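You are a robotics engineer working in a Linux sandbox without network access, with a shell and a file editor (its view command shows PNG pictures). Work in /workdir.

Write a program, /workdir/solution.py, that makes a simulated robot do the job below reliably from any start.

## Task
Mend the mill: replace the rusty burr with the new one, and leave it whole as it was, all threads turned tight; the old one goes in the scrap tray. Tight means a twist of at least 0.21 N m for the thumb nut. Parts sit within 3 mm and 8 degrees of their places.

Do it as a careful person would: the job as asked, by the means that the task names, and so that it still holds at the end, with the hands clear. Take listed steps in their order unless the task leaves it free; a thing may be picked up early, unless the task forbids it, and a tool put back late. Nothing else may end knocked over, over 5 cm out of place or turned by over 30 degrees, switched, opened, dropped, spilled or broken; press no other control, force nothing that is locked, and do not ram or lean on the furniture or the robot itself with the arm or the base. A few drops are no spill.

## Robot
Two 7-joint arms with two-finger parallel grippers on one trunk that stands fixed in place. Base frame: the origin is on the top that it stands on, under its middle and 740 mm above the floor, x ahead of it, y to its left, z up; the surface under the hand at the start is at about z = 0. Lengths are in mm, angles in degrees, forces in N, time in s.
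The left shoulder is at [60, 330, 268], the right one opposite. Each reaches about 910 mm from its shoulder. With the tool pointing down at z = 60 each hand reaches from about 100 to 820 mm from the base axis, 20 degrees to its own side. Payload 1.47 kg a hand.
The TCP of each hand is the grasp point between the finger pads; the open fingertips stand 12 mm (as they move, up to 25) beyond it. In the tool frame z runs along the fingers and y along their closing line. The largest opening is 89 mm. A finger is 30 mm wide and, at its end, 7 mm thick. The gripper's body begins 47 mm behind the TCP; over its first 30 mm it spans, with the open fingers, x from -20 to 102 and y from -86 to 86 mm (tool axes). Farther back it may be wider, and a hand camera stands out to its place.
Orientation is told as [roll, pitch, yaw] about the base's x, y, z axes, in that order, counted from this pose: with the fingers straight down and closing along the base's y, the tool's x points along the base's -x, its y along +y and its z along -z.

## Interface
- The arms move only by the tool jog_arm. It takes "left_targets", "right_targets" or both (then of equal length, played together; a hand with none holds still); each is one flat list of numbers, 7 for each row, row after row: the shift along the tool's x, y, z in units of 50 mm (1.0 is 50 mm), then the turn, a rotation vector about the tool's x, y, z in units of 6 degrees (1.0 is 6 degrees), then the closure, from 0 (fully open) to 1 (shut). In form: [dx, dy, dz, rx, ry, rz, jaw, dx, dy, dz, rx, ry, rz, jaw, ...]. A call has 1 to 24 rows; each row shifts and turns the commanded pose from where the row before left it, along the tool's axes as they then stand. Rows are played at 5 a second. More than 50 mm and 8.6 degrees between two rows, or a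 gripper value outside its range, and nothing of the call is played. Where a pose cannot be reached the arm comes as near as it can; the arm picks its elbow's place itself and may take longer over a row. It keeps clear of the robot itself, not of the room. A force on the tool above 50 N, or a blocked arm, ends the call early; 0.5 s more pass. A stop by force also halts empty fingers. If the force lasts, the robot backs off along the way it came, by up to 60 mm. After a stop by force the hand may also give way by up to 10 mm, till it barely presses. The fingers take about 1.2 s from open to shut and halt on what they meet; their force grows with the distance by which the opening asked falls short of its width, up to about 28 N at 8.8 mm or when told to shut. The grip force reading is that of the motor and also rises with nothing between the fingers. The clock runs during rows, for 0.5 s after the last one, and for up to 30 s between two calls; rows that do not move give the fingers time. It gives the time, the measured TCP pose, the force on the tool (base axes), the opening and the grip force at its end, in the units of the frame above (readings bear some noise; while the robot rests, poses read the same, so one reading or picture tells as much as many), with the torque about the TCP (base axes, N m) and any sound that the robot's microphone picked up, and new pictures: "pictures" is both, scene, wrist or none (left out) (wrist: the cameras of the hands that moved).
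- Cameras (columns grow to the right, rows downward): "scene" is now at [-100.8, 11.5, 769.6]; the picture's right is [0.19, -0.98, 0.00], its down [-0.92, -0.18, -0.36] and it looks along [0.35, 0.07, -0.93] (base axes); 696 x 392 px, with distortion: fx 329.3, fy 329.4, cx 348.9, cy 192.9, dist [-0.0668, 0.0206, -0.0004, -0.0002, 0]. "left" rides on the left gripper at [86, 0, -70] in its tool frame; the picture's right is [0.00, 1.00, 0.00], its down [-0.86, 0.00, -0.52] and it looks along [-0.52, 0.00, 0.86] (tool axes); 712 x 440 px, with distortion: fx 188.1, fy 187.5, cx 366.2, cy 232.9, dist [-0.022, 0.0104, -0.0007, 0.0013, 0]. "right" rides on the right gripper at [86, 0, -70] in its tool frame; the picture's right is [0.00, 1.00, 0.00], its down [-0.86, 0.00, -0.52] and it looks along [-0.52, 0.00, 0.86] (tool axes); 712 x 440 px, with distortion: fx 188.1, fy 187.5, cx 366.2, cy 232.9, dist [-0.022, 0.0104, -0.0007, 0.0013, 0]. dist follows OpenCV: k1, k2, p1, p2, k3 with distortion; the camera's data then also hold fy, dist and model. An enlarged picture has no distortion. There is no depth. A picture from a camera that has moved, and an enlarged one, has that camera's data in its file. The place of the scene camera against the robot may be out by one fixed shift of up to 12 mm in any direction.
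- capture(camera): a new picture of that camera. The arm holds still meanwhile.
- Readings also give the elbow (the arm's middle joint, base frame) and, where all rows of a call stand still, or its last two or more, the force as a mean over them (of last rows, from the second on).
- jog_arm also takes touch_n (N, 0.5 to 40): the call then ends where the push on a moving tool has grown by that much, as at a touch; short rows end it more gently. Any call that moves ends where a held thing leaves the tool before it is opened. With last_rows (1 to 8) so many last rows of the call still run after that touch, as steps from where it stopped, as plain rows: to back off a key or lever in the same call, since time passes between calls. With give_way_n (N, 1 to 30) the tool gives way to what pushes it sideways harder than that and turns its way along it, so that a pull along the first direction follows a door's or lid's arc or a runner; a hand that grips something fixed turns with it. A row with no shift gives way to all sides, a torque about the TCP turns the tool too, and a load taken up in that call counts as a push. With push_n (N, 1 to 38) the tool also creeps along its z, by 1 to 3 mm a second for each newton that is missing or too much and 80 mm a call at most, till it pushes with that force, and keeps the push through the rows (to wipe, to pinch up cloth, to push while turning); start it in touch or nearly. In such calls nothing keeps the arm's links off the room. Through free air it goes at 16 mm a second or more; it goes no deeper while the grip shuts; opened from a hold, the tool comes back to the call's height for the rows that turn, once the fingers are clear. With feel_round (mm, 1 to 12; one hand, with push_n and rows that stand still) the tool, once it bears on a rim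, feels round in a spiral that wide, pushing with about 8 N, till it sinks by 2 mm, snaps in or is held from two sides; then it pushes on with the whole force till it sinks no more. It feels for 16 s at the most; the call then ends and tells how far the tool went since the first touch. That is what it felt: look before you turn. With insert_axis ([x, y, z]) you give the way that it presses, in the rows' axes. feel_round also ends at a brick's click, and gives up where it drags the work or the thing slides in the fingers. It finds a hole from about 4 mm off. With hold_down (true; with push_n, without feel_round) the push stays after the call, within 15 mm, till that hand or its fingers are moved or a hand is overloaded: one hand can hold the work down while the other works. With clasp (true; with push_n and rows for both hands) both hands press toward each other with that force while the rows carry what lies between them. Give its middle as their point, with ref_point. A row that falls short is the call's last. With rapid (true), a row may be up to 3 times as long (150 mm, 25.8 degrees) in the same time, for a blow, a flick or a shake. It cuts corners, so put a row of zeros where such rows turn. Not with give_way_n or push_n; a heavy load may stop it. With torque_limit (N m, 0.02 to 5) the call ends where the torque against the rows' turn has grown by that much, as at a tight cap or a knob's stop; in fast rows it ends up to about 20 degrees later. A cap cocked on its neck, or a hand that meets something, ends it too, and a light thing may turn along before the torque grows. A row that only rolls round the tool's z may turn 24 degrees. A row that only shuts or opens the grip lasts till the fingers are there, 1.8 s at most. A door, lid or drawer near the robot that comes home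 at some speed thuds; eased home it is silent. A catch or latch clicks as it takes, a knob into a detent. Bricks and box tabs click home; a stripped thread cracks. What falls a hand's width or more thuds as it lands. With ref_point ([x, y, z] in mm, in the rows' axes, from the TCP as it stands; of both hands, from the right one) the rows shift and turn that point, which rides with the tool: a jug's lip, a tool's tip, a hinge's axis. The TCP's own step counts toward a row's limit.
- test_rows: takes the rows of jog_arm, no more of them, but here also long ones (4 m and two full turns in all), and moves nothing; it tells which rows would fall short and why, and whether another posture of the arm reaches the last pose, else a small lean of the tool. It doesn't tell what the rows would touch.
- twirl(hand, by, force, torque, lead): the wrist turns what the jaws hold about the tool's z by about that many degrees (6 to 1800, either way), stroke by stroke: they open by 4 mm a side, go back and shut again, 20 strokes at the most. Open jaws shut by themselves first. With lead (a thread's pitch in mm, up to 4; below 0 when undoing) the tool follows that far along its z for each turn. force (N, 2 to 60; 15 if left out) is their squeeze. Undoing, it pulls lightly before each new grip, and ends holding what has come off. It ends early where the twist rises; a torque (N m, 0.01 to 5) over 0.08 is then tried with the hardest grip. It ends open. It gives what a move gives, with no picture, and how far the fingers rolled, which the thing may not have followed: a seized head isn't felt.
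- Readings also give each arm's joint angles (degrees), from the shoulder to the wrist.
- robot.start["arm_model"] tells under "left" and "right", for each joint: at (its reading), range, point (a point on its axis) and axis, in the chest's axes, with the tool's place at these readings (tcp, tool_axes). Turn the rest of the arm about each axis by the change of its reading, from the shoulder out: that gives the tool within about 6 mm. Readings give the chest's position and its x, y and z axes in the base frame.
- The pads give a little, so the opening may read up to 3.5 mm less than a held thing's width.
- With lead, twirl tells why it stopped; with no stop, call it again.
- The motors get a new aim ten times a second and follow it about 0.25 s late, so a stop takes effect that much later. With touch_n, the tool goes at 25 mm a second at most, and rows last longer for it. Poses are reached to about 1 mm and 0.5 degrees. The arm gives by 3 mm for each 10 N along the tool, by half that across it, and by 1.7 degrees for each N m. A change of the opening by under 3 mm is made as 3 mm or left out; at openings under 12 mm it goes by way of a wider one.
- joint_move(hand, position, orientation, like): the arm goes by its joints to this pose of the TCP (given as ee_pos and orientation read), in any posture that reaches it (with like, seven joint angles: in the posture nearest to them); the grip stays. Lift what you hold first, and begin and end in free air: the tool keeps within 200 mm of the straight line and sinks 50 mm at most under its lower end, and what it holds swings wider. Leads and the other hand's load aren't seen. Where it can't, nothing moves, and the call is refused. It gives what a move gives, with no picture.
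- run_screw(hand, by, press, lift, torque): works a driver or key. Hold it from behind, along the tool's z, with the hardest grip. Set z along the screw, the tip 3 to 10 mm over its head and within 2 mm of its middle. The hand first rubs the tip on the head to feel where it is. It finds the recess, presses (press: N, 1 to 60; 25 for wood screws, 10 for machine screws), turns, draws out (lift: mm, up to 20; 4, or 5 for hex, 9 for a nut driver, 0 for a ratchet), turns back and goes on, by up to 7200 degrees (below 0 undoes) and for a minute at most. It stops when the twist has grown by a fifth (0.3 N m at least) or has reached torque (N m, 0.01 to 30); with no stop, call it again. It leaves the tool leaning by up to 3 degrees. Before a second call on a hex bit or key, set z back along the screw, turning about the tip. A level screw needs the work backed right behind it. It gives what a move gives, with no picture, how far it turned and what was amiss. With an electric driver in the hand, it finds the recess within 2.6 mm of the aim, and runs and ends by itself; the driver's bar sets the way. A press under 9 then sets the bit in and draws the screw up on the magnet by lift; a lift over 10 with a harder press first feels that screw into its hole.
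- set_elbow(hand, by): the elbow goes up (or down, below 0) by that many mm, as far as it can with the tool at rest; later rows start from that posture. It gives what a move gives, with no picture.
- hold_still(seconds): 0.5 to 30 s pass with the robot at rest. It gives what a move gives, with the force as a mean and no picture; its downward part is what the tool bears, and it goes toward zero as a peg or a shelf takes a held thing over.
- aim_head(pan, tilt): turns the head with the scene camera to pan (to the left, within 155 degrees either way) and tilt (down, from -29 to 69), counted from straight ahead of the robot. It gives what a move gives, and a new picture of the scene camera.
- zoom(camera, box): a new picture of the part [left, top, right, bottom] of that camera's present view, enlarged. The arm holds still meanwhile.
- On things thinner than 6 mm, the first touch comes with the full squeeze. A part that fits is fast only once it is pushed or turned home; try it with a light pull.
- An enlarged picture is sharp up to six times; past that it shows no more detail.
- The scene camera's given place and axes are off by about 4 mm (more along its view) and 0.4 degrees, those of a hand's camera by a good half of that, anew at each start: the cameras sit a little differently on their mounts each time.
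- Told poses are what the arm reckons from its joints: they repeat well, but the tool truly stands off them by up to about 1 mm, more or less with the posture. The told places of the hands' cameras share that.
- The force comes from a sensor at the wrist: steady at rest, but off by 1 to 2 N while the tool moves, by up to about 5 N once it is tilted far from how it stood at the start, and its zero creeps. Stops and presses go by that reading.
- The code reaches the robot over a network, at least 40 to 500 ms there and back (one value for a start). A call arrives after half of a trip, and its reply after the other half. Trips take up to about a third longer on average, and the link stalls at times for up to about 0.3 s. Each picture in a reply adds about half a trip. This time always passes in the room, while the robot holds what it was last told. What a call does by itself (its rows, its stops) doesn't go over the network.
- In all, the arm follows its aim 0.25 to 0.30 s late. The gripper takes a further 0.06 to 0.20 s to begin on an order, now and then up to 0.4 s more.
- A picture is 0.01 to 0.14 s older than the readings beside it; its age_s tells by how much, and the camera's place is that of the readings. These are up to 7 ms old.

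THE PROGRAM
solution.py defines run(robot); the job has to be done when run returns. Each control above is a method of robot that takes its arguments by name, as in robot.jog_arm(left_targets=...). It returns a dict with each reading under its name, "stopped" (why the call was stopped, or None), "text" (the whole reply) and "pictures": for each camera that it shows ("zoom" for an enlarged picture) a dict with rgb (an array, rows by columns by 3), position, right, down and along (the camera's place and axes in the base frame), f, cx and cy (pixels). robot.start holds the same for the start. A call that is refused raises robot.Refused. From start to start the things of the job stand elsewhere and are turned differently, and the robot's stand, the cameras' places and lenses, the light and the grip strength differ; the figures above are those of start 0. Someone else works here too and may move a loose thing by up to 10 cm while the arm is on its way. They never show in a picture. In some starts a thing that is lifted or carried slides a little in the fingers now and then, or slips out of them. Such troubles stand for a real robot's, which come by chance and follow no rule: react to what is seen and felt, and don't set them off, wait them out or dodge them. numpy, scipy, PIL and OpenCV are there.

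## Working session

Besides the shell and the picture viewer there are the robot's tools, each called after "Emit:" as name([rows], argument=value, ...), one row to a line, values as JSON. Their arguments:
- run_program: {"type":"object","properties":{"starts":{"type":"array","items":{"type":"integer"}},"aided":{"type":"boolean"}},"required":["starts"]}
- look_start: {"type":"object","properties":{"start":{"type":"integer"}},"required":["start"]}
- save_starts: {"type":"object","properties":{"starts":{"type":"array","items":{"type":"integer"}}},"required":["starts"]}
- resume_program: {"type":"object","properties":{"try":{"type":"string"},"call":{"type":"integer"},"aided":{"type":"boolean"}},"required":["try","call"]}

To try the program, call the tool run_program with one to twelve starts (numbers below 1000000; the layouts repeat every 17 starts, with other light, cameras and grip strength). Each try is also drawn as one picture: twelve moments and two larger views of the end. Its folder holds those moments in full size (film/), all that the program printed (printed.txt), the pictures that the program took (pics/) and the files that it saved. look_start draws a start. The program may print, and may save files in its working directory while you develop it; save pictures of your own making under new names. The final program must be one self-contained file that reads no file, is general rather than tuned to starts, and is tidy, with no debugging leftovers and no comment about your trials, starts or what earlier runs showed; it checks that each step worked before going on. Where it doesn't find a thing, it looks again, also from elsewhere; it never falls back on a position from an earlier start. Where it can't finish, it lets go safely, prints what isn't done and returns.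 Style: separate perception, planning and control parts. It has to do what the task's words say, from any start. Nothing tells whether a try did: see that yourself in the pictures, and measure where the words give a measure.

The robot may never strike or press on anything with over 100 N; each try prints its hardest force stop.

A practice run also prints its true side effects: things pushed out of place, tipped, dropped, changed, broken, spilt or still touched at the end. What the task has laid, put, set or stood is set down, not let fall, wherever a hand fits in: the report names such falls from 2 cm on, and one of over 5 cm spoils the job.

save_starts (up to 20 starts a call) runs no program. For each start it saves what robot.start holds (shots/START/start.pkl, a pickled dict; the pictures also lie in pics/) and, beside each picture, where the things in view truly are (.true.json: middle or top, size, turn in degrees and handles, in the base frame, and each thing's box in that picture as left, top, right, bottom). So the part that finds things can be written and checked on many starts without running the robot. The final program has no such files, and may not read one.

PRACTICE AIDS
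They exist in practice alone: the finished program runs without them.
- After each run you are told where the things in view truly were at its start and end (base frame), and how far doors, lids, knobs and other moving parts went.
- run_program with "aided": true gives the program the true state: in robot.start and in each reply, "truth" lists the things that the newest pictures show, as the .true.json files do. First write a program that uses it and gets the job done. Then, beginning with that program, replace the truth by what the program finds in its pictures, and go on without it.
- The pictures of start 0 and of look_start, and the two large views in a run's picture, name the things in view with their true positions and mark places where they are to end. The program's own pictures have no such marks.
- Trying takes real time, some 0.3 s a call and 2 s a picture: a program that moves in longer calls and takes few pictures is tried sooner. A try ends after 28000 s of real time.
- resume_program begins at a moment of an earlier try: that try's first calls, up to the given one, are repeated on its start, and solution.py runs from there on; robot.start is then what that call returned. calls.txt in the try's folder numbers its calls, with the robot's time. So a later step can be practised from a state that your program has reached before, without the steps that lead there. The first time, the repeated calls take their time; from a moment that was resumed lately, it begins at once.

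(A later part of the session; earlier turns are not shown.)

```bash
cd /workdir; cat src/e_control.py; sed -n 1,200p src/f_job.py
```

```text
# ----------------------------------------------------------------------------------------------------
# Control
# ----------------------------------------------------------------------------------------------------

FULL_OPENING = 88.8
ROWS_PER_CALL = 24
UPRIGHT = (-10, 0, 20, 0, 10, 0)    # joints 2 to 7


class Arm:
    """One arm with its gripper and camera. It keeps track of the commanded pose, to which the rows add."""

    def __init__(self, robot, side):
        self.robot, self.side = robot, side
        self.reach = Reach(robot.start["arm_model"][side], robot.start["chest position"])
        self.read(robot.start)
        self.aim, self.aim_axes = self.position, self.axes
        self.jaw = float(np.clip(1 - self.opening / FULL_OPENING, 0, 1))
        self.lens = Camera(robot.start["pictures"][side])
        self.lens_offset, self.lens_turn = (self.lens.eye - self.position) @ self.axes, self.lens.axes @ self.axes
        self.upright = False

    def read(self, reply):
        self.position = np.array(reply[f"{self.side}_ee_pos"], float)
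        self.axes = turned(*reply[f"{self.side}_orientation"][::-1]) @ FINGERS_DOWN
        self.force = np.array(reply[f"{self.side}_force"], float)
        self.opening = reply[f"{self.side}_gripper_width"]
        self.joints = np.array(reply[f"{self.side}_joint angles"], float)

    @property
    def yaw(self):
        return wrap(bearing(self.aim_axes[:, 1]) - 90)

    @property
    def stance(self):
        return np.array([*self.aim, self.yaw])

    def rows(self, stances, step, turn):
        """Rows that lead from the commanded pose through these stances."""
        rows, position, axes = [], self.aim, self.aim_axes
        for stance in stances if np.ndim(stances[0]) else [stances]:
            goal, goal_axes = np.array(stance[:3]), tool_axes(*stance[3:])
            shift, spin = goal - position, Rotation.from_matrix(axes.T @ goal_axes).as_rotvec()
            count = int(np.ceil(max(np.linalg.norm(shift) / step, np.degrees(np.linalg.norm(spin)) / turn, 0.5)))
            for k in range(count):
                local = (axes @ Rotation.from_rotvec(spin * k / count).as_matrix()).T @ shift
                rows.append([*(local / count / 50), *(np.degrees(spin) / count / 6), self.jaw])
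            position, axes = goal, goal_axes
        return rows

    def targets(self, rows):
        return {f"{self.side}_targets": [float(value) for row in rows for value in row]}

    def play(self, rows, **guards):
        """Plays rows, and tells whether one of the guards ended them."""
        guards = {name: limit for name, limit in guards.items() if limit}
        for first in range(0, len(rows), ROWS_PER_CALL):
            batch, before = rows[first:first + ROWS_PER_CALL], self.aim
            reply = self.robot.jog_arm(**self.targets(batch), **guards)
            self.read(reply)
            for row in batch:
                self.aim = self.aim + self.aim_axes @ row[:3] * 50
                self.aim_axes = self.aim_axes @ Rotation.from_rotvec(np.radians(row[3:6]) * 6).as_matrix()
            short = "out of reach" in reply["text"]
            if reply["stopped"] or short or "push_n" in guards:
                self.aim, self.aim_axes = self.position, self.axes
            elif np.linalg.norm(self.aim - before) > 15:
                self.aim = (self.aim + self.position) / 2
            if short:
                raise Setback(f"the {self.side} arm fell short of its aim")
            if reply["stopped"]:
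                if "asked" in reply["stopped"] or ("feel_round" in guards and "left the tool" not in reply["stopped"]):
                    return True
                raise Setback(reply["stopped"])
        return False

    def move(self, stances, step=40, turn=8, **guards):
        return self.play(self.rows(stances, step, turn), **guards)

    def can_move(self, stances):
        rows = self.rows(stances, np.inf, 170)
        return "fall short" not in self.robot.test_rows(**self.targets(rows))["text"]

    def to_height(self, z, step=30, **guards):
        return self.move([*self.aim[:2], z, self.yaw], step, **guards)

    def roll(self, angle, sink=0.0, turn=24, **guards):
        """Turns clockwise, as seen from above, about the fingers' axis."""
        count = int(np.ceil(abs(angle) / turn))
        return self.play([[0, 0, sink / count / 50, 0, 0, angle / count / 6, self.jaw]] * count, **guards) if count else False

    def set_opening(self, width):
        jaw = float(np.clip(1 - width / FULL_OPENING, 0, 1))
        if jaw != self.jaw:
            self.jaw = jaw
            self.play([[0, 0, 0, 0, 0, 0, jaw]] * 2)

    def rest(self, seconds=1.0):
        self.read(self.robot.hold_still(seconds=seconds))
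        self.aim, self.aim_axes = self.position, self.axes

    def feel_in(self, force):
        """Feels round on a rim till what the hand holds sinks in, and pushes that home."""
        self.play([[0, 0, 0, 0, 0, 0, self.jaw]] * 12, push_n=force, feel_round=3)

    def look(self, point=None, radius=None):
        """The whole picture of the hand's camera, or an enlarged one of a ball round a point.

        The camera's place is reckoned from the tool's, so that what it sees is true to the fingers.
        """
        self.read(self.robot.hold_still(seconds=0.5))
        lens = self.lens
        lens.eye, lens.axes = self.position + self.axes @ self.lens_offset, self.lens_turn @ self.axes.T
        if point is None:
            view = View(self.robot.capture(camera=self.side)["pictures"][self.side])
        else:
            view = View(self.robot.zoom(camera=self.side, box=lens.box_round(point, radius))["pictures"]["zoom"])
        view.eye, view.axes = lens.eye, lens.axes
        return view

    def move_joints(self, position, axes, joints):
        """Goes by the joints to a pose, in a posture near to the one given. Tells whether the robot took the order."""
        orientation = Rotation.from_matrix(axes @ FINGERS_DOWN).as_euler("xyz", degrees=True)
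        try:
            reply = self.robot.joint_move(hand=self.side, position=position.tolist(), orientation=orientation.tolist(),
                                          like=joints.tolist())
        except self.robot.Refused:
            return False
        self.read(reply)
        self.aim, self.aim_axes = self.position, self.axes
        if reply["stopped"]:
            raise Setback(reply["stopped"])
        return True

    def swing(self, joints, splits=3):
        """Goes to a posture; where the way is refused, in two halves."""
        if not self.move_joints(*self.reach.tool_pose(joints), joints):
            if not splits:
                raise Setback(f"the {self.side} arm cannot swing to its place")
            self.swing((self.joints + joints) / 2, splits - 1)
            self.swing(joints, splits - 1)

    def straighten(self):
        """Brings the elbow, which drifts sideways as the hand travels, back into the arm's plane. The tool stays put."""
        position, axes = self.aim, self.aim_axes
        for swivel in np.linspace(self.joints[2], 0, int(abs(self.joints[2]) / 25 + 0.7) + 1)[1:]:
            if not self.move_joints(position, axes, self.reach.solve(position, axes, self.joints, swivel)):
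                break

    def rise(self):
        if self.aim[2] < OVER_MILL:
            self.to_height(OVER_MILL)

    def withdraw(self):
        """Up and away from everything on the table."""
        if not self.upright:
            self.rise()
            high = self.reach.high_stance(self.aim)
            high[2:] = max(high[2], self.aim[2]), self.yaw
            if self.can_move([high]):
                self.move(high)

    def stand_upright(self, facing=None):
        """Out of the way of the head camera and the other arm. The shoulder leaves most room where it faces."""
        if self.upright and (facing is None or distance(facing, self.reach.shoulder) > 330):
            return
        self.withdraw()
        joints = np.array([self.reach.posture(self.reach.high_stance(self.aim if facing is None else facing))[0], *UPRIGHT])
        if np.abs(joints - self.joints).max() > 12:
            self.swing(joints)
        self.upright = True

    def go_high(self, stance):
        """From anywhere to a high stance, with the arm in its natural posture."""
        self.withdraw()
        self.swing(self.reach.posture(stance))
        self.upright = False


# ----------------------------------------------------------------------------------------------------
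# The job
# ----------------------------------------------------------------------------------------------------

ATTEMPTS = 8
TILES = [(x, y, 20) for x in (270, 480) for y in (230, -230)] + [(270, 0, 20), (250, 480, 20), (250, -480, 20)]
NUT_FREE = NUT.seat + THREAD_TURNS * THREAD_PITCH      # height of the nut's foot where its thread takes
NUT_OPENING = 38
TIGHT = 0.3             # well over the twist that is asked for
HARDEST_TWIST = 0.5


class Repair:
    def __init__(self, robot):
        self.robot = robot
        self.arms = [Arm(robot, side) for side in HANDS]
        self.arm = self.worker = self.arms[0]       # the arm in use, and the one that works on the mill
        self.balks = Counter()                      # how often an arm has found no way to a thing
        self.bench = Bench()
        self.views = [View(picture) for picture in robot.start["pictures"].values()]    # of the whole table
        self.stroke = None                          # the yaws between which the worker can turn over the nut
        self.steps = [("find the mill, the tray and the new burr", self.survey), ("measure the mill", self.measure_mill)]
        for kind in (NUT, CRANK, COLLAR, HOPPER, BUSH):
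            self.steps.append((f"take off the {kind.name}", partial(self.bring, kind, "table")))
        self.steps.append(("put the rusty burr in the tray", partial(self.bring, OLD_BURR, "tray")))
        for kind in (NEW_BURR, BUSH, HOPPER, COLLAR, CRANK):
            self.steps.append((f"put on the {kind.name}", partial(self.bring, kind, "mill")))
        self.steps += [("screw the thumb nut tight", self.fasten), ("check the tray", self.check_tray)]

    # Looking --------------------------------------------------------------------------------------

    def overviews(self):
        """Ever more enlarged pictures of the table: from the head, then from each hand at several places."""
        for arm in self.arms:
            arm.stand_upright()
        whole = View(self.robot.aim_head(pan=0, tilt=69)["pictures"]["scene"])
        self.bench.inland = inland(whole)
        yield whole
        for tile in TILES:
            yield View(self.robot.zoom(camera="scene", box=whole.box_round(tile, 185))["pictures"]["zoom"])
        for arm in self.arms:
            for tile in TILES:
                if TABLE.lookup(self.bench.inland, tile) > 0 and distance(perch(self.bench, arm.reach, tile), tile) < 130:
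                    self.go_high(arm, tile)
                    yield arm.look(tile, 185)

    def survey(self):
        """Finds the mill, the tray and the new burr, and charts the table."""
        bench, burr = self.bench, None
        bench.mill = bench.tray = None
        for count, view in enumerate(self.overviews(), 1):
            self.views.append(view)
            if view.dist is None:
                bench.mill = better(bench.mill, find_mill(view, *view.extent()))
                bench.tray = better(bench.tray, find_tray(view, *view.extent()))
                burr = better(burr, find_part(view, NEW_BURR, *view.extent()))
            if count >= 3 and bench.mill and bench.tray and burr:
                note("survey", count, bench.mill.foot, bench.tray.foot, burr.foot)
                bench.parts[NEW_BURR] = Part(NEW_BURR, burr.foot, 0.0, "table")
                bench.avoided = [(*bench.mill.foot[:2], 105, 142)]
                return bench.chart(self.views)
        raise Setback("not all things are to be seen")

    def measure_mill(self):
        """Chooses the worker, and measures the spindle's place, the crank's heading and the camera's place on the hand."""
        bench = self.bench
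        arm = self.worker = max(self.arms, key=lambda arm: fitness(bench, arm.reach, self.other(arm).reach)
                                - 300 * self.balks[arm.side, NUT])
        self.go_high(arm, bench.mill.foot)
        self.views.append(arm.look())
        bench.chart(self.views)
        self.go_over_mill()
        mill = find_mill(arm.look(at_height(bench.mill.foot, 100), 120), bench.mill.foot, 50)
        if not mill:
            self.survey()
            raise Setback("the mill is not where it was seen")
        bench.mill = mill
        self.go_over_mill()
        self.stroke = self.free_stroke()
        views = self.sight_spindle(100, 0, lambda view: find_mill(view, mill.foot, 12))
        heading = crank_heading(views, mill.foot)
        if heading is None:
            raise Setback("the crank is not to be seen")
        mill.yaw, bench.avoided = heading, []
        bench.build_mill()
        bench.chart(self.views)
        self.reach_for(arm, bench.parts[NUT])
        self.sight_spindle(45, NUT.seat, lambda view: find_part(view, NUT, at_height(mill.foot, NUT.seat), 6))
        bench.build_mill()

    def sight_spindle(self, radius, height, find):
        """Looks from all over the stroke at a thing on the spindle, and corrects the spindle's and the camera's place."""
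        arm, mill, looks = self.worker, self.bench.mill, []
        for yaw in np.linspace(*self.stroke, 5):
            self.turn_to(yaw)
            view = arm.look(at_height(mill.foot, 112), radius)
            found = find(view)
            if found:
                looks.append((view, found.foot - (0, 0, height), arm.axes))
        if len(looks) < 3:
            raise Setback("the mill is not seen from enough sides")
        views, places, frames = zip(*looks)
        axis, shift, miss = calibrate(places, frames)
        note("mill", arm.side, axis, shift, miss, len(looks), self.stroke)
        if miss > 0.8:
            raise Setback("the looks at the mill do not agree")
        mill.foot, arm.lens_offset = axis, arm.lens_offset + shift
        for view, axes in zip(views, frames):
            view.eye = view.eye + axes @ shift
        return views

    def spot(self, view, part, centre, span, fallen=False):
        """Looks for a loose part in a picture, on the table or on the tray's floor, and notes its place.

        It has to stand upright, unless it may have fallen.
        """
        bench = self.bench
        found = find_part(view, part.kind, at_height(centre, 0), span)
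        if found and bench.in_tray(found.foot):
            found = find_part(view, part.kind, at_height(found.foot, TRAY_FLOOR), 12) or found
        if found and distance(found.foot, bench.mill.foot) < 45:
            found = None
        if fallen and not found:
            found = better(*(sighting for sighting in find_fallen(view, part.kind, at_height(centre, 0), span)
                             if bench.has_room_at(sighting.foot, part)))
        note("spot", part.kind.name, found and (found.foot, found.foot - part.foot, found.yaw, found.support, found.lie and LIES[part.kind].index(found.lie)))
        if found:
            part.update(found)
            part.place = "tray" if bench.in_tray(found.foot) else "table"
        return bool(found)

    def spot_on_spindle(self, part):
        kind, axis = part.kind, self.bench.mill.foot
        view = self.arm.look(at_height(axis, (kind.seat + STUD_TOP) / 2), 90 if kind in (HOPPER, CRANK) else 55)
        found = find_on_spindle(view, kind, axis, part.yaw, np.arange(kind.seat, STUD_TOP, 3))
        note("on spindle", kind.name, found)
        if found:
            part.update(found)
            part.place = "spindle"
        return bool(found)

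    def search(self, part):
        """Looks for a part that is not where it was: round that place from several sides, then all over the table."""
        arm, bench, kind = self.arm, self.bench, part.kind
        over_mill = distance(part.foot, bench.mill.foot) < 45
        for twist in (0, 90, -90):
            self.go_over(arm, bench.mill.foot if over_mill else part.foot, kind, twist, aside=0 if over_mill else 45)
            if over_mill and self.spot_on_spindle(part):
                return
            if self.spot(arm.look(at_height(part.foot, 20), 150), part, part.foot, 140, fallen=True):
                return
        for view in self.overviews():
            if view.dist is None and self.spot(view, part, *view.extent(), fallen=True):
                return
        raise Setback(f"the {kind.name} is nowhere to be seen")

    def look_between_fingers(self, part):
        kind = part.kind
        view = self.arm.look(part.foot + (0, 0, kind.top / 2), 75 if kind in (HOPPER, CRANK) else 40)
        found = find_part(view, kind, at_height(self.arm.position, part.foot[2]), 3, part.yaw)
        note("between", kind.name, found and (self.arm.axes.T @ (found.foot - part.foot), found.yaw - part.yaw, found.support))
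        if found:
            if part.fell and kind in (COLLAR, BUSH) and shows_mouth(view, kind, found):
                found.lie = OVERTURNED[kind]
            part.update(found)
        return bool(found)

    def look_at_tray(self):
        """Finds the tray anew, if need be from higher up or from afar, and tells whether it is still where it was."""
        arm, bench = self.arm, self.bench
        before = bench.tray.foot
        for _ in range(2):
            tray = find_tray(arm.look(before, 170), before, 130)
            note("tray", tray and (tray.foot, tray.support))
            if tray:
                bench.tray = tray
                return distance(tray.foot, before) < 5
            arm.to_height(min(arm.aim[2] + 70, 240))
        self.clear_away()
        bench.tray = next(filter(None, (find_tray(view, *view.extent()) for view in self.overviews())), bench.tray)
        raise Setback("the tray is not where it was")

    # Moving about ---------------------------------------------------------------------------------

    def other(self, arm):
        return self.arms[1 - self.arms.index(arm)]

    def use(self, arm, place):
        self.other(arm).stand_upright(facing=place)
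        self.arm = arm

    def arm_for(self, place, kind):
        """The worker, unless the other arm gets to a place better."""
        return max(self.arms, key=lambda arm: min(arm.reach.margin(place), 0) + 5 * (arm is self.worker)
                   - 50 * self.balks[arm.side, kind])

    def go_high(self, arm, place):
        self.use(arm, place)
        arm.go_high(perch(self.bench, arm.reach, place))
```

```bash
cd /workdir; sed -n 200,611p src/f_job.py
```

```text
    def get_ready(self, arm, place, kind):
        """Takes an empty hand up into free air, and opens it for a part."""
        if arm.upright:
            self.go_high(arm, place)
        if arm.aim[2] < self.bench.safe_height() - 3:
            arm.to_height(self.bench.safe_height())
        arm.straighten()
        arm.set_opening(kind.width + FINGER_PLAY)

    def travel(self, arm, goals, kind):
        """Takes the hand over the first of these stances to which it finds a way, and returns that."""
        held, roadmap = self.bench.held(), None
        for goal in goals:
            self.use(arm, goal)
            if not held:
                self.get_ready(arm, goal, kind)
            roadmap = roadmap or Roadmap(self.bench, arm.reach, arm.stance, hand_discs(kind.width, held))
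            path = roadmap.route(goal)
            if not path: note("no route", goal)
            if path and arm.can_move([*path, goal]):
                if held:
                    self.draw_off(held)
                arm.move(path, step=32 if held else 40)
                note("way", kind.name, bool(held), len(path), self.bench.clearance(np.array(path), roadmap.discs).min(), arm.joints.round())
                arm.straighten()
                return goal
        self.balks[arm.side, kind] += 1
        raise Setback(f"the {arm.side} hand finds no way to its place for the {kind.name}")

    def go_over(self, arm, place, kind, twist=0, aside=45):
        self.travel(arm, viewing_stances(self.bench, arm.reach, place, twist, aside), kind)

    def go_over_mill(self):
        self.go_over(self.worker, self.bench.mill.foot, NUT, aside=0)

    def turn_to(self, yaw):
        """Rolls the working hand to a yaw within its stroke."""
        middle = np.mean(self.stroke)
        self.worker.roll(wrap(self.worker.yaw - middle) - wrap(yaw - middle))

    def free_stroke(self):
        """The least and greatest yaw to which the hand can roll from here, both at this height and down at the nut."""
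        arm = self.worker
        twist, ends = arm.reach.polar(arm.stance)[2], []
        for sense in (-1, 1):
            for turn in np.arange(125 - sense * twist, -1, -20):
                sweep = np.array([arm.stance + (0, 0, 0, sense * t) for t in np.linspace(0, turn, 9)])
                low = sweep[::-1] + (0, 0, NUT.seat + NUT.tips + FINGER_REACH - arm.aim[2], 0)
                if self.bench.clearance(sweep, hand_discs(NUT.width)[:3]).min() > -10 and arm.can_move([*sweep, *low]):
                    break
            ends.append(arm.yaw + sense * max(turn, 0))
        if ends[1] - ends[0] < 60:
            self.balks[arm.side, NUT] += 1
            raise Setback(f"the {arm.side} hand has no room to turn over the mill")
        return ends[0], ends[0] + (ends[1] - ends[0]) // 30 * 30

    # Handling -------------------------------------------------------------------------------------

    def bring(self, kind, place):
        """Takes a part from wherever it is to the table, the tray or its seat in the mill."""
        part = self.bench.parts[kind]
        for _ in range(20):
            if part.place == "lost":
                self.search(part)
            elif part.lie:
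                self.stand_up(part)
            elif part.place == place:
                return
            elif part.place == "mill" and kind is NUT:
                self.unscrew(part)
            elif part.place != "hand":
                self.pick_up(part)
            elif place == "mill" and self.arm is self.worker and not part.askew:
                self.seat(part)
            elif place == "tray" and self.arm is self.arm_for(self.bench.tray.foot, kind):
                self.scrap(part)
            else:
                self.park(part, self.arm_for(self.bench.tray.foot, kind) if place == "tray" else self.worker)
        raise Setback(f"the {kind.name} does not get to its place")

    def grip(self, part, width=None):
        part.grip_width = width or part.kind.width
        self.arm.set_opening(0)
        if abs(self.arm.opening - part.grip_width) > 2 + bool(part.lie):
            if part.place == "spindle":
                part.place = "lost"
            raise Setback(f"the fingers did not meet the {part.kind.name}")

    def reach_for(self, arm, part):
        """Brings the open fingers round a part. A loose one is looked for again from above."""
        kind, bench = part.kind, self.bench
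        stance = self.travel(arm, grip_stances(bench, arm.reach, part), kind)
        for _ in range(3 * part.loose):
            expected = part.foot
            if not self.spot(arm.look(part.foot + (0, 0, 20), 140), part, part.foot, 125):
                part.place = "lost"
                raise Setback(f"the {kind.name} is not where it was")
            stance = self.travel(arm, grip_stances(bench, arm.reach, part), kind)
            if distance(expected, part.foot) < 30:
                break
        clear = max(LOOSE_HEIGHT + FINGER_REACH, stance[2] + 20) if part.loose else STUD_TOP + 8 + FINGER_REACH
        if arm.move([*stance[:2], clear, stance[3]], touch_n=12 * part.loose) or arm.move(stance, step=5, touch_n=4):
            part.bumps.append(stance[3])
            raise Setback(f"the fingers touched something over the {kind.name}")

    def pick_up(self, part):
        kind, bench = part.kind, self.bench
        arm = self.worker
        if part.loose:
            to_tray = kind is OLD_BURR and self.arm_for(bench.tray.foot, kind).reach.margin(part.foot) > 0
            arm = self.arm_for(bench.tray.foot if to_tray else part.foot, kind)
        self.reach_for(arm, part)
        if part.loose and not self.look_between_fingers(part):
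            raise Setback(f"the {kind.name} is not between the fingers")
        if part.lie:
            return self.take_fallen(part)
        self.grip(part)
        if part.loose:
            part.fell = False
            self.look_between_fingers(part)
        self.take(part)

    def take(self, part):
        """Notes how a gripped part sits in the hand."""
        arm = self.arm
        part.grip_offset = arm.axes.T @ (part.foot - arm.position)
        part.grip_turn = wrap(arm.yaw - part.yaw)
        if part.place == "mill":
            part.mill_turn = part.grip_turn
        part.place, part.askew, part.bumps = "hand", part.place == "spindle", []
        note("lift", part.kind.name, part.grip_offset, part.grip_turn)

    def held_foot(self, part):
        return self.arm.position + self.arm.axes @ part.grip_offset

    def has_slipped(self, part):
        return self.arm.opening < part.grip_width - 3.5

    def draw_off(self, part):
        """Lifts a held part clear of the spindle. Where it sticks, it is wriggled; failing that, left for a new grip."""
        foot = self.held_foot(part)
        if distance(foot, self.bench.mill.foot) > 15 or foot[2] > STUD_TOP + 3:
            return
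        arm = self.arm
        for turn in (4, -8, 4, 0):
            if not arm.to_height(STUD_TOP + 4 + part.grip_offset[2], step=5, touch_n=10):
                return
            note("sticks", arm.position, arm.force)
            arm.to_height(arm.aim[2] - 3)
            arm.roll(turn, turn=2)
        arm.to_height(part.kind.seat + part.grip_offset[2] - 2, step=4, touch_n=6)
        self.release(part, "spindle", self.held_foot(part)[2])
        raise Setback(f"the {part.kind.name} sticks on the spindle")

    def release(self, part, place, z):
        arm = self.arm
        part.foot = at_height(self.bench.mill.foot if place in ("mill", "spindle") else self.held_foot(part), z)
        part.yaw, part.place = arm.yaw - part.grip_turn, place
        arm.set_opening(part.grip_width + FINGER_PLAY)

    def set_down(self, part, stance, place):
        """Lowers a held part till it stands, and lets go."""
        arm, level = self.arm, TRAY_FLOOR * (place == "tray")
        force = 8 if part.kind is CRANK else 3
        touched = (arm.move(stance + (0, 0, 6, 0), step=5, touch_n=force + 1)
                   or arm.move(stance - (0, 0, 6, 0), step=2, touch_n=force))
        note("set down", part.kind.name, stance, touched, arm.position[2] - stance[2])
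        if self.has_slipped(part):
            raise Setback(f"the {part.kind.name} has slipped")
        if not touched or arm.position[2] > stance[2] + 10:
            self.bench.avoided.append((*stance[:2], 40, LOOSE_HEIGHT))
            raise Setback(f"the {part.kind.name} did not come to stand")
        self.release(part, place, level)

    def park(self, part, taker):
        arm = self.arm
        spots = parking_stances(self.bench, arm.reach, part, arm.stance, taker.reach)
        self.set_down(part, self.travel(arm, spots, part.kind), "table")

    def scrap(self, part):
        arm, bench = self.arm, self.bench
        for _ in range(4):
            stance = self.travel(arm, tray_stances(bench, arm.reach, part), part.kind)
            if self.look_at_tray():
                return self.set_down(part, stance, "tray")
        raise Setback("the tray is seen at ever other places")

    def seat(self, part):
        """Puts a held part over the spindle and down on its seat; the nut, on the start of its thread."""
        arm, bench, kind = self.arm, self.bench, part.kind
        rest = NUT_FREE if kind is NUT else kind.seat
        part.askew = True       # so that a second try begins with a new grip
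        stance = self.travel(arm, seating_stances(bench, arm.reach, part), kind) + (0, 0, rest - kind.seat, 0)
        arm.move(stance + (0, 0, STUD_TOP + 3 - rest, 0), step=3)
        note("over", kind.name, (arm.position - stance[:3])[:2])
        touched = arm.move(stance + (0, 0, 7, 0), step=4, touch_n=8) or arm.move(stance - (0, 0, 4, 0), step=2, touch_n=6)
        note("seat", kind.name, touched, arm.position - stance[:3], arm.force)
        for _ in range(2):
            if touched and arm.position[2] > stance[2] + 1.5 and not self.has_slipped(part):
                arm.feel_in(force=8)
                note("felt", arm.position - stance[:3], arm.force)
        if not touched or arm.position[2] > stance[2] + 2 or self.has_slipped(part):
            raise Setback(f"the {kind.name} did not go down on its seat")
        self.release(part, "mill", rest)
        if kind in (HOPPER, COLLAR):
            self.align(part)

    def align(self, part):
        """Checks which way a part on its seat is turned, and turns it right if need be."""
        arm, kind = self.arm, part.kind
        for _ in range(3):
            view = arm.look(part.foot + (0, 0, kind.top), 75 if kind is HOPPER else 40)
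            heading = seated_heading(view, kind, part.foot, part.yaw)
            error = 0 if heading is None else wrap(heading - self.bench.mill.yaw, kind.period)
            note("align", kind.name, heading, error)
            if abs(error) < 3:
                return
            self.grip(part)
            arm.roll(error, turn=3)
            arm.set_opening(kind.width + FINGER_PLAY)

    def check_tray(self):
        """Makes sure that the rusty burr is still in the tray."""
        part = self.bench.parts[OLD_BURR]
        if part.place == "tray":
            arm = self.arm_for(part.foot, OLD_BURR)
            self.go_over(arm, part.foot, OLD_BURR)
            self.look_at_tray()
            if not self.spot(arm.look(part.foot + (0, 0, 20), 140), part, part.foot, 125):
                part.place = "lost"
        self.bring(OLD_BURR, "tray")

    # Fallen parts ---------------------------------------------------------------------------------

    def stand_up(self, part):
        """Does the next step in righting a fallen part. One that cannot be gripped for that is first laid elsewhere."""
        if part.place != "hand":
            arm = self.arm_for(part.foot, part.kind)
            self.go_over(arm, part.foot, part.kind)
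            if not self.spot(arm.look(at_height(part.foot, 15), 110), part, part.foot, 60, fallen=True):
                part.place = "lost"
            elif part.lie:
                self.take_fallen(part)
        elif part.lie.tipped and abs(part.grip_turn) < 45:
            self.tip(part)
        else:
            self.park(part, self.arm)

    def take_fallen(self, part):
        """Grips a part as it lies. The fingers may stop a little high, on what it lies against."""
        arm, bench = self.arm, self.bench
        if not part.lie.period:
            part.yaw = grip_stances(bench, arm.reach, part)[0][3]
        x, y, z, yaw = self.travel(arm, holding_stances(bench, arm.reach, part), part.kind)
        turn = wrap(yaw - part.yaw)
        pitch, width = TILTS[0] * (part.lie.tipped and abs(turn) < 45), part.hold(turn)[1]
        z += 0.15 * abs(pitch)
        arm.set_opening(width + FINGER_PLAY)
        if (arm.move([x, y, LOOSE_HEIGHT + FINGER_REACH, yaw, pitch], touch_n=12)
                or arm.move([x, y, z, yaw, pitch], step=5, touch_n=4)):
            if arm.position[2] > z + 10:
                part.bumps.append(yaw)
                raise Setback(f"the fingers touched something over the {part.kind.name}")
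            arm.move([x, y, arm.position[2] + 2, yaw, pitch])
        self.grip(part, width)
        self.take(part)
        arm.move([x, y, z + 20, yaw, pitch], step=10)

    def tip(self, part):
        """Leans the hand over, which turns its part a quarter turn towards upright, and lets that settle on the table."""
        arm, bench = self.arm, self.bench
        x, y, _, yaw = self.travel(arm, leaning_stances(bench, arm.reach, part, arm.stance), part.kind)
        z = leaning_height(part.lie)
        high, low, down = ([x, y, z + height, yaw, TILTS[1]] for height in (100, 45, -8))
        if arm.can_move([low, down]):
            arm.to_height(max(low[2], arm.aim[2]))
            if not arm.move(low, turn=4, touch_n=12):
                arm.move(down, step=3, touch_n=4)
            note("tipped", arm.joints, arm.position, z, arm.force)
        if arm.position[2] > z + 20 or arm.aim_axes[2, 2] < -0.5:
            bench.avoided.append((*((x, y) + 110 * unit(yaw)), 10, LOOSE_HEIGHT))
            raise Setback(f"the {arm.side} hand cannot lean over here")
        self.release(part, "lost", 0)
        arm.move(high, step=15)
        arm.to_height(high[2])
        self.go_high(arm, part.foot)

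    # The nut --------------------------------------------------------------------------------------

    def twist_nut(self, start, angle, press=0.0, **how):
        """Grips the nut at a yaw and turns it clockwise, following its thread. Tells whether it came up tight."""
        arm, nut = self.worker, self.bench.parts[NUT]
        arm.set_opening(NUT_OPENING)
        self.turn_to(start)
        arm.move(nut.grip_stance(arm.yaw))
        self.grip(nut)
        sink = np.clip(angle / 360 * THREAD_PITCH, nut.foot[2] - NUT_FREE - 0.5, nut.foot[2] - NUT.seat)
        tight = arm.roll(angle, sink=sink + press, **how)
        done = wrap(start - arm.yaw - angle / 2) + angle / 2
        nut.foot[2] = np.clip(nut.foot[2] - done / 360 * THREAD_PITCH, NUT.seat, NUT_FREE)
        note("twist", done, tight, (nut.foot[2] - NUT.seat) * 360, arm.opening, arm.force)
        return tight

    def unscrew(self, nut):
        arm, (low, high) = self.worker, self.stroke
        self.reach_for(arm, nut)
        for _ in range(int(360 * (THREAD_TURNS + 4) / (high - low))):
            free = nut.foot[2] + (high - low - 60) / 360 * THREAD_PITCH >= NUT_FREE
            self.twist_nut(low, low - high)
            before = arm.position
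            if free and not arm.to_height(arm.aim[2] + 4, step=1, touch_n=5):
                nut.foot += arm.position - before
                return self.take(nut)
        raise Setback("the thumb nut does not come off")

    def screw_down(self, nut):
        """Runs the nut down till the twist rises, then turns it as hard as the fingers hold."""
        low, high = self.stroke
        for _ in range(int(360 * (THREAD_TURNS + 3) / (high - low))):
            left = (nut.foot[2] - NUT.seat) / THREAD_PITCH * 360
            if self.twist_nut(high, high - low, press=0.5 * (nut.foot[2] == NUT_FREE),
                              turn=6 if left < high - low + 120 else 24, torque_limit=TIGHT):
                break
        else:
            raise Setback("the thumb nut does not come up tight")
        for _ in range(2):
            self.twist_nut((low + high) / 2 + 30, 60, turn=3, torque_limit=HARDEST_TWIST)
        self.worker.set_opening(NUT.width + FINGER_PLAY)

    def turn_crank(self):
        """Shuts the fingers on the crank's arm where that ought to lie."""
        arm, mill = self.worker, self.bench.mill
        heading = self.bench.seat_yaw(CRANK)
        stances = np.array([[*(mill.foot[:2] + 50 * unit(heading)), CRANK.seat - 3 + FINGER_REACH, heading + turn]
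                            for turn in (0, 180)])
        stance = self.travel(arm, sorted(stances, key=lambda stance: abs(arm.reach.polar(stance)[2])), NUT)
        if arm.move(stance, step=5, touch_n=4):
            raise Setback("the fingers touched something over the crank")
        arm.set_opening(0)
        arm.set_opening(NUT.width + FINGER_PLAY)

    def fasten(self):
        """Screws the nut on, and checks that it is down and that the crank points as it did."""
        arm, mill, nut = self.worker, self.bench.mill, self.bench.parts[NUT]
        if nut.place == "mill":
            self.reach_for(arm, nut)
        self.bring(NUT, "mill")
        self.screw_down(nut)
        self.go_over_mill()
        views = []
        for yaw in np.linspace(*self.stroke, 3):
            self.turn_to(yaw)
            views.append(arm.look(at_height(mill.foot, 108), 100))
        found = [find_on_spindle(view, NUT, mill.foot, 0, np.arange(NUT.seat, NUT_FREE + 1, 2)) for view in views]
        heading = crank_heading(views, mill.foot, mill.yaw)
        note("fastened", [f and (f.foot[2], f.support) for f in found], heading and heading - mill.yaw)
        if not any(found) or heading is None:
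            raise Setback("the thumb nut and the crank are not to be seen")
        nut.foot[2] = max(np.median([sighting.foot[2] for sighting in found if sighting]), NUT.seat)
        if nut.foot[2] > NUT.seat + 1.2:
            self.bring(NUT, "table")
            raise Setback("the thumb nut came up tight before it was down")
        if abs(heading - mill.yaw) > 2.5:
            nut.foot[2] = NUT.seat
            self.reach_for(arm, nut)
            self.twist_nut(self.stroke[0], -min(np.ptp(self.stroke), 150), turn=6)
            arm.set_opening(NUT.width + FINGER_PLAY)
            self.turn_crank()
            raise Setback("the crank had turned")

    # The whole ------------------------------------------------------------------------------------

    def recover(self):
        """After a setback: finds out whether the hand still holds its part, and takes the hand up into free air."""
        arm, part = self.arm, self.bench.held()
        arm.rest()
        if part and self.has_slipped(part):
            part.foot, part.place, part.fell = self.held_foot(part), "lost", True
            note("lost", part.kind.name, part.foot)
        if not self.bench.held():
            if arm.jaw == 1:
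                arm.set_opening(arm.opening + FINGER_PLAY)
            arm.rise()

    def persist(self, step):
        """Does a step, trying again after each setback, and tells whether it was done."""
        for attempt in range(ATTEMPTS):
            try:
                if attempt:
                    self.recover()
                step()
                return True
            except Setback as setback:
                print("Setback:", setback)
        return False

    def clear_away(self):
        if self.bench.held():
            self.park(self.bench.held(), self.arm)
        self.arm.withdraw()

    def do(self):
        while self.steps and self.persist(self.steps[0][1]):
            self.steps.pop(0)
            checkpoint(self)
        self.persist(self.clear_away)
        print("Not done: " + "; ".join(name for name, _ in self.steps) if self.steps else "The mill is mended.")


def run(robot):
    Repair(robot).do()
```

```bash
cd /workdir; cat dev/debug.py dev/h_chaos.py dev/build.sh dev/st.py dev/ed.py dev/pc.py dev/lg.sh; ls dev runs | head -150 | tr '\n' ' '
```

```text
# ---- development only
np.set_printoptions(precision=2, suppress=True, linewidth=200)
_T = [0.0]
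def _f(x):
    if isinstance(x, (float, np.floating)): return f"{x:.2f}"
    if isinstance(x, (list, tuple)): return "(" + " ".join(map(_f, x)) + ")"
    return str(x)
def note(*a): print(f"[{_T[0]:.0f} c{_N[0]}]", *map(_f, a))
_N = [0]
class _Spy:
    def __init__(s, r): s._r = r
    def __getattr__(s, k):
        v = getattr(s._r, k)
        if k in ("start", "Refused"): return v
        def call(**kw):
            _N[0] += 1
            try: out = v(**kw)
            except s._r.Refused as e:
                note("REFUSED", k, str(e)[:200]); raise
            _T[0] = out.get("time", _T[0])
            if k == "test_rows" and "fall short" in out["text"]: note("  test:", out["text"][:150])
            if k != "test_rows":
                extra = [t for t in out["text"].split("\n") if any(w in t for w in ("sound", "heard", "thud", "click", "crack", "out of reach"))]
                if extra: note("  !!", extra)
                if out["stopped"] and "asked" not in out["stopped"]: note("  STOP", out["stopped"])
            return out
        return call
_run = run
def run(robot): _run(_Spy(robot))

import pickle as _pk, sys as _sys, types as _ty, io as _io
_KINDS = {k.name: k for k in (NUT, CRANK, COLLAR, HOPPER, BUSH, OLD_BURR, NEW_BURR)}
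_CLS = {c.__name__: c for c in (Arm, Reach, Part, Bench, Sighting, Camera, View)}
_LIES = [l for ls in LIES.values() for l in ls] + [OVERTURNED[COLLAR], OVERTURNED[BUSH]]
def _enc(o):
    if isinstance(o, Lie): return ("__lie", _LIES.index(o))
    if isinstance(o, Kind): return ("__kind", o.name)
    if type(o).__name__ in _CLS: return ("__obj", type(o).__name__, {k: _enc(v) for k, v in vars(o).items() if k != "robot"})
    if isinstance(o, dict): return ("__dict", type(o) is Counter, [(_enc(k), _enc(v)) for k, v in o.items()])
    if isinstance(o, (list, tuple)): return ("__seq", isinstance(o, tuple), [_enc(v) for v in o])
    return o
def _dec(o):
    if not isinstance(o, tuple): return o
    if o[0] == "__kind": return _KINDS[o[1]]
    if o[0] == "__lie": return _LIES[o[1]]
    if o[0] == "__obj":
        x = object.__new__(_CLS[o[1]]); o[1] == "Part" and setattr(x, "bumps", []); x.__dict__.update({k: _dec(v) for k, v in o[2].items()}); return x
    if o[0] == "__dict":
        d = {_dec(k): _dec(v) for k, v in o[2]}; return Counter(d) if o[1] else d
    s = [_dec(v) for v in o[2]]; return tuple(s) if o[1] else s
def checkpoint(job):
    st = dict(arms=job.arms, arm=job.arms.index(job.arm), worker=job.arms.index(job.worker), balks=job.balks, bench=job.bench,
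              stroke=job.stroke, left=len(job.steps), n=_N[0])
    _pk.dump(_enc(st), open(f"state_{_N[0]}.pkl", "wb"))
    note("== next:", job.steps[0][0] if job.steps else "end")
def restored(robot, blob):
    st = _dec(_pk.loads(blob)); robot = _Spy(robot); _N[0] = st["n"]
    class R: start = dict(pictures={})
    A = Arm.__init__; Arm.__init__ = lambda *a: None
    job = Repair(R); Arm.__init__ = A
    job.robot, job.arms = robot, st["arms"]
    for a in job.arms: a.robot = robot
    job.arm, job.worker = job.arms[st["arm"]], job.arms[st["worker"]]
    job.balks, job.bench, job.stroke = st["balks"], st["bench"], st["stroke"]
    job.steps = job.steps[len(job.steps) - st["left"]:]
    return job
_persist = Repair.persist
def _p(self, step):
    def s():
        try: step()
        except Setback: raise
        except Exception:
            import traceback; traceback.print_exc(); raise
    return _persist(self, s)
Repair.persist = _p
def true(job, name):
    r = job.robot._r.capture(camera="scene") if False else job.robot.capture(camera=job.arm.side)
    t = r.get("truth") or []
    t = t.get("things", t) if isinstance(t, dict) else t
    return next((x for x in t if x.get("name") == name), None)
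import builtins as _b
_LOG = []
def note(*a): _LOG.append(f"[{_T[0]:.0f} c{_N[0]}] " + " ".join(map(_f, a))); open("log.txt", "a").write(_LOG[-1] + "\n")
def print(*a, **k): note("PRINT", *a); _b.print(*[str(x)[:110] for x in a])
# practice only: lets go of the held part at random moments, to exercise the recovery
P_DROP, MAX_DROPS, SALT, ONLY = 0.22, 8, 0, None
_NAMES = {NUT: "thumb nut", CRANK: "mill crank", COLLAR: "notched collar", HOPPER: "brass hopper", BUSH: "brass bush", OLD_BURR: "rusty burr", NEW_BURR: "new burr"}
_J = {}
def _truth(job, name):
    for cam in (job.arm.side, "scene"):
        t = job.robot.capture(camera=cam).get("truth") or []
        t = t.get("things", t) if isinstance(t, dict) else t
        x = next((x for x in t if x.get("name") == name), None)
        if x: return [x.get(k) for k in ("centre", "yaw", "tilt")]
_play0 = Arm.play
def _play(self, rows, **guards):
    job = _J["job"]; part = job.bench.held()
    if (part and self.jaw == 1 and len(rows) > 3 and np.abs(np.array(rows)[:, :3]).sum() > 0.3 and _J["n"] < MAX_DROPS
            and (ONLY is None or part.kind in ONLY) and _J["rng"].random() < P_DROP * (1.6 if not any(guards.values()) else 0.6)):
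        _J["n"] += 1
        k = int(_J["rng"].integers(0, min(len(rows), 24) - 1))
        rows = [list(r) for r in rows[:min(k + 3, 24)]]
        for r in rows[k:]: r[6] = 1 - (part.grip_width + 9) / 88.8
        try: _play0(self, rows, **guards)
        except Setback: pass
        self.rest(1.0)
        _play0(self, [[0, 0, 0, 0, 0, 0, 1]] * 2)
        self.rest(2.0)
        note("CHAOS", part.kind.name, "from", job.held_foot(part).round(), "opening", self.opening, "true", _truth(job, _NAMES[part.kind]))
        raise Setback("chaos: the held thing left the tool")
    return _play0(self, rows, **guards)
Arm.play = _play
_do0 = Repair.do
def _do(self):
    _J.update(job=self, n=0, rng=np.random.default_rng(int(abs(self.robot.start["right_ee_pos"][1]) * 10) + SALT))
    _do0(self)
    self.go_over_mill(); t = self.robot.capture(camera=self.arm.side).get("truth") or []
    t = t.get("things", t) if isinstance(t, dict) else t
    _b.print("tilts", {x["name"]: x.get("tilt") for x in t if x.get("tilt")})
Repair.do = _do
#!/bin/bash
# build.sh [extra dev files...]
cd /workdir; cat src/*.py dev/debug.py "$@" > solution.py; python3 dev/lint.py; python3 -c "import ast;ast.parse(open('/workdir/solution.py').read())"; wc -l solution.py
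from src import *
import pickle
exec(source('f')+open('/workdir/dev/debug.py').read().split('import builtins')[0])
def state(f): return _dec(pickle.load(open(f,'rb')))
class Ed:
    def __init__(s,p): s.p='/workdir/src/'+p; s.s=open(s.p).read()
    def r(s,a,b):
        assert s.s.count(a)==1,(s.s.count(a),a[:80]); s.s=s.s.replace(a,b); return s
    def between(s,a,b,new):
        i=s.s.index(a); j=s.s.index(b,i+1); s.s=s.s[:i]+new+s.s[j:]; return s
    def w(s): open(s.p,'w').write(s.s)
# pc.py run cols scale call...: the pictures that these calls took
import sys,glob,re,subprocess
d='/workdir/runs/'+sys.argv[1]
calls=[l.split() for l in open(d+'/calls.txt') if l[:1].isdigit()]
shots=[int(c[0]) for c in calls if c[3] in('zoom','capture','aim_head')]
files=[f for f in sorted(glob.glob(d+'/pics/*.png'),key=lambda f:int(f.split('/')[-1].split('_')[0])) if not f.split('/')[-1].startswith('000')]
shots=shots[len(shots)-len(files):]
pick=[files[max(i for i,s in enumerate(shots) if s<=int(c))] for c in sys.argv[4:]]
print([f.split('/')[-1] for f in pick])
subprocess.run(['python3','/workdir/dev/mont.py','/tmp/a.png',sys.argv[2],sys.argv[3],'0',*pick])
#!/bin/bash
# lg.sh run [after-lines]: log lines that follow each drop
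grep -v "twist\|between\|==\|\] way \|over \(thumb\|crank\|notched\|hopper\|bush\|new\|rusty\)\|bridge\|Setback: chaos" /workdir/runs/$1/log.txt | sed 's/Sighting(foot=array//; s/np.float64//g; s/  */ /g' | grep -A${2:-7} "CHAOS\|left the tool" | cut -c1-${3:-170}
dev: between.pkl build.sh bundle.py debug.py e1.py e10.py e11.py e12.py e13.py e2.py e3.py e4.py e5.py e6.py e7.py e8.py e8b.py e9.py ed.py fit0.py g1.py g2.py g3.py h_chaos.py h_drop.py h_nut.py h_tip.py kin.py layouts.py lg.sh lib0.py lint.py mont.py pc.py pic.py resume.sh src.py st.py t1.py t10.py t11.py t12.py t13.py t14.py t15.py t16.py t17.py t18.py t19.py t2.py t20.py t21.py t22.py t23.py t24.py t25.py t26.py t3.py t4.py t5.py t6.py t7.py t8.py t9.py vw.py x1.py  runs: 002_start0 003_start0 004_start0 005_start0 006_start0 007_start0 008_start0 009_start0 010_start0 011_start0 012_start0 013_start0 014_start0 015_start0 016_start0 017_start1 017_start10 017_start2 017_start9 018_start1 018_start9 019_start0 020_start0 020_start1 020_start10 020_start11 020_start13 020_start16 020_start3 020_start5 021_start0 022_start0 023_start0 024_start0 025_start1 025_start2 025_start3 025_start4 025_start5 025_start6 025_start7 025_start8 026_start5 028_start3 028_start4 028_start5 028_start7 029_start7 030_start7 031_start7 032_start5 033_start10 033_start11 033_start12 033_start13 033_start14 033_start9 034_start0 034_start12 034_start2 034_start4 034_start6 034_start7 035_start0 035_start12 035_start2 036_start0 036_start4 036_start8 037_start1 037_start14 037_start15 037_start16 037_start3 037_start8 038_start11 038_start15 038_start16 038_start3 039_start10 039_start15 # NOTES (dev only)
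```

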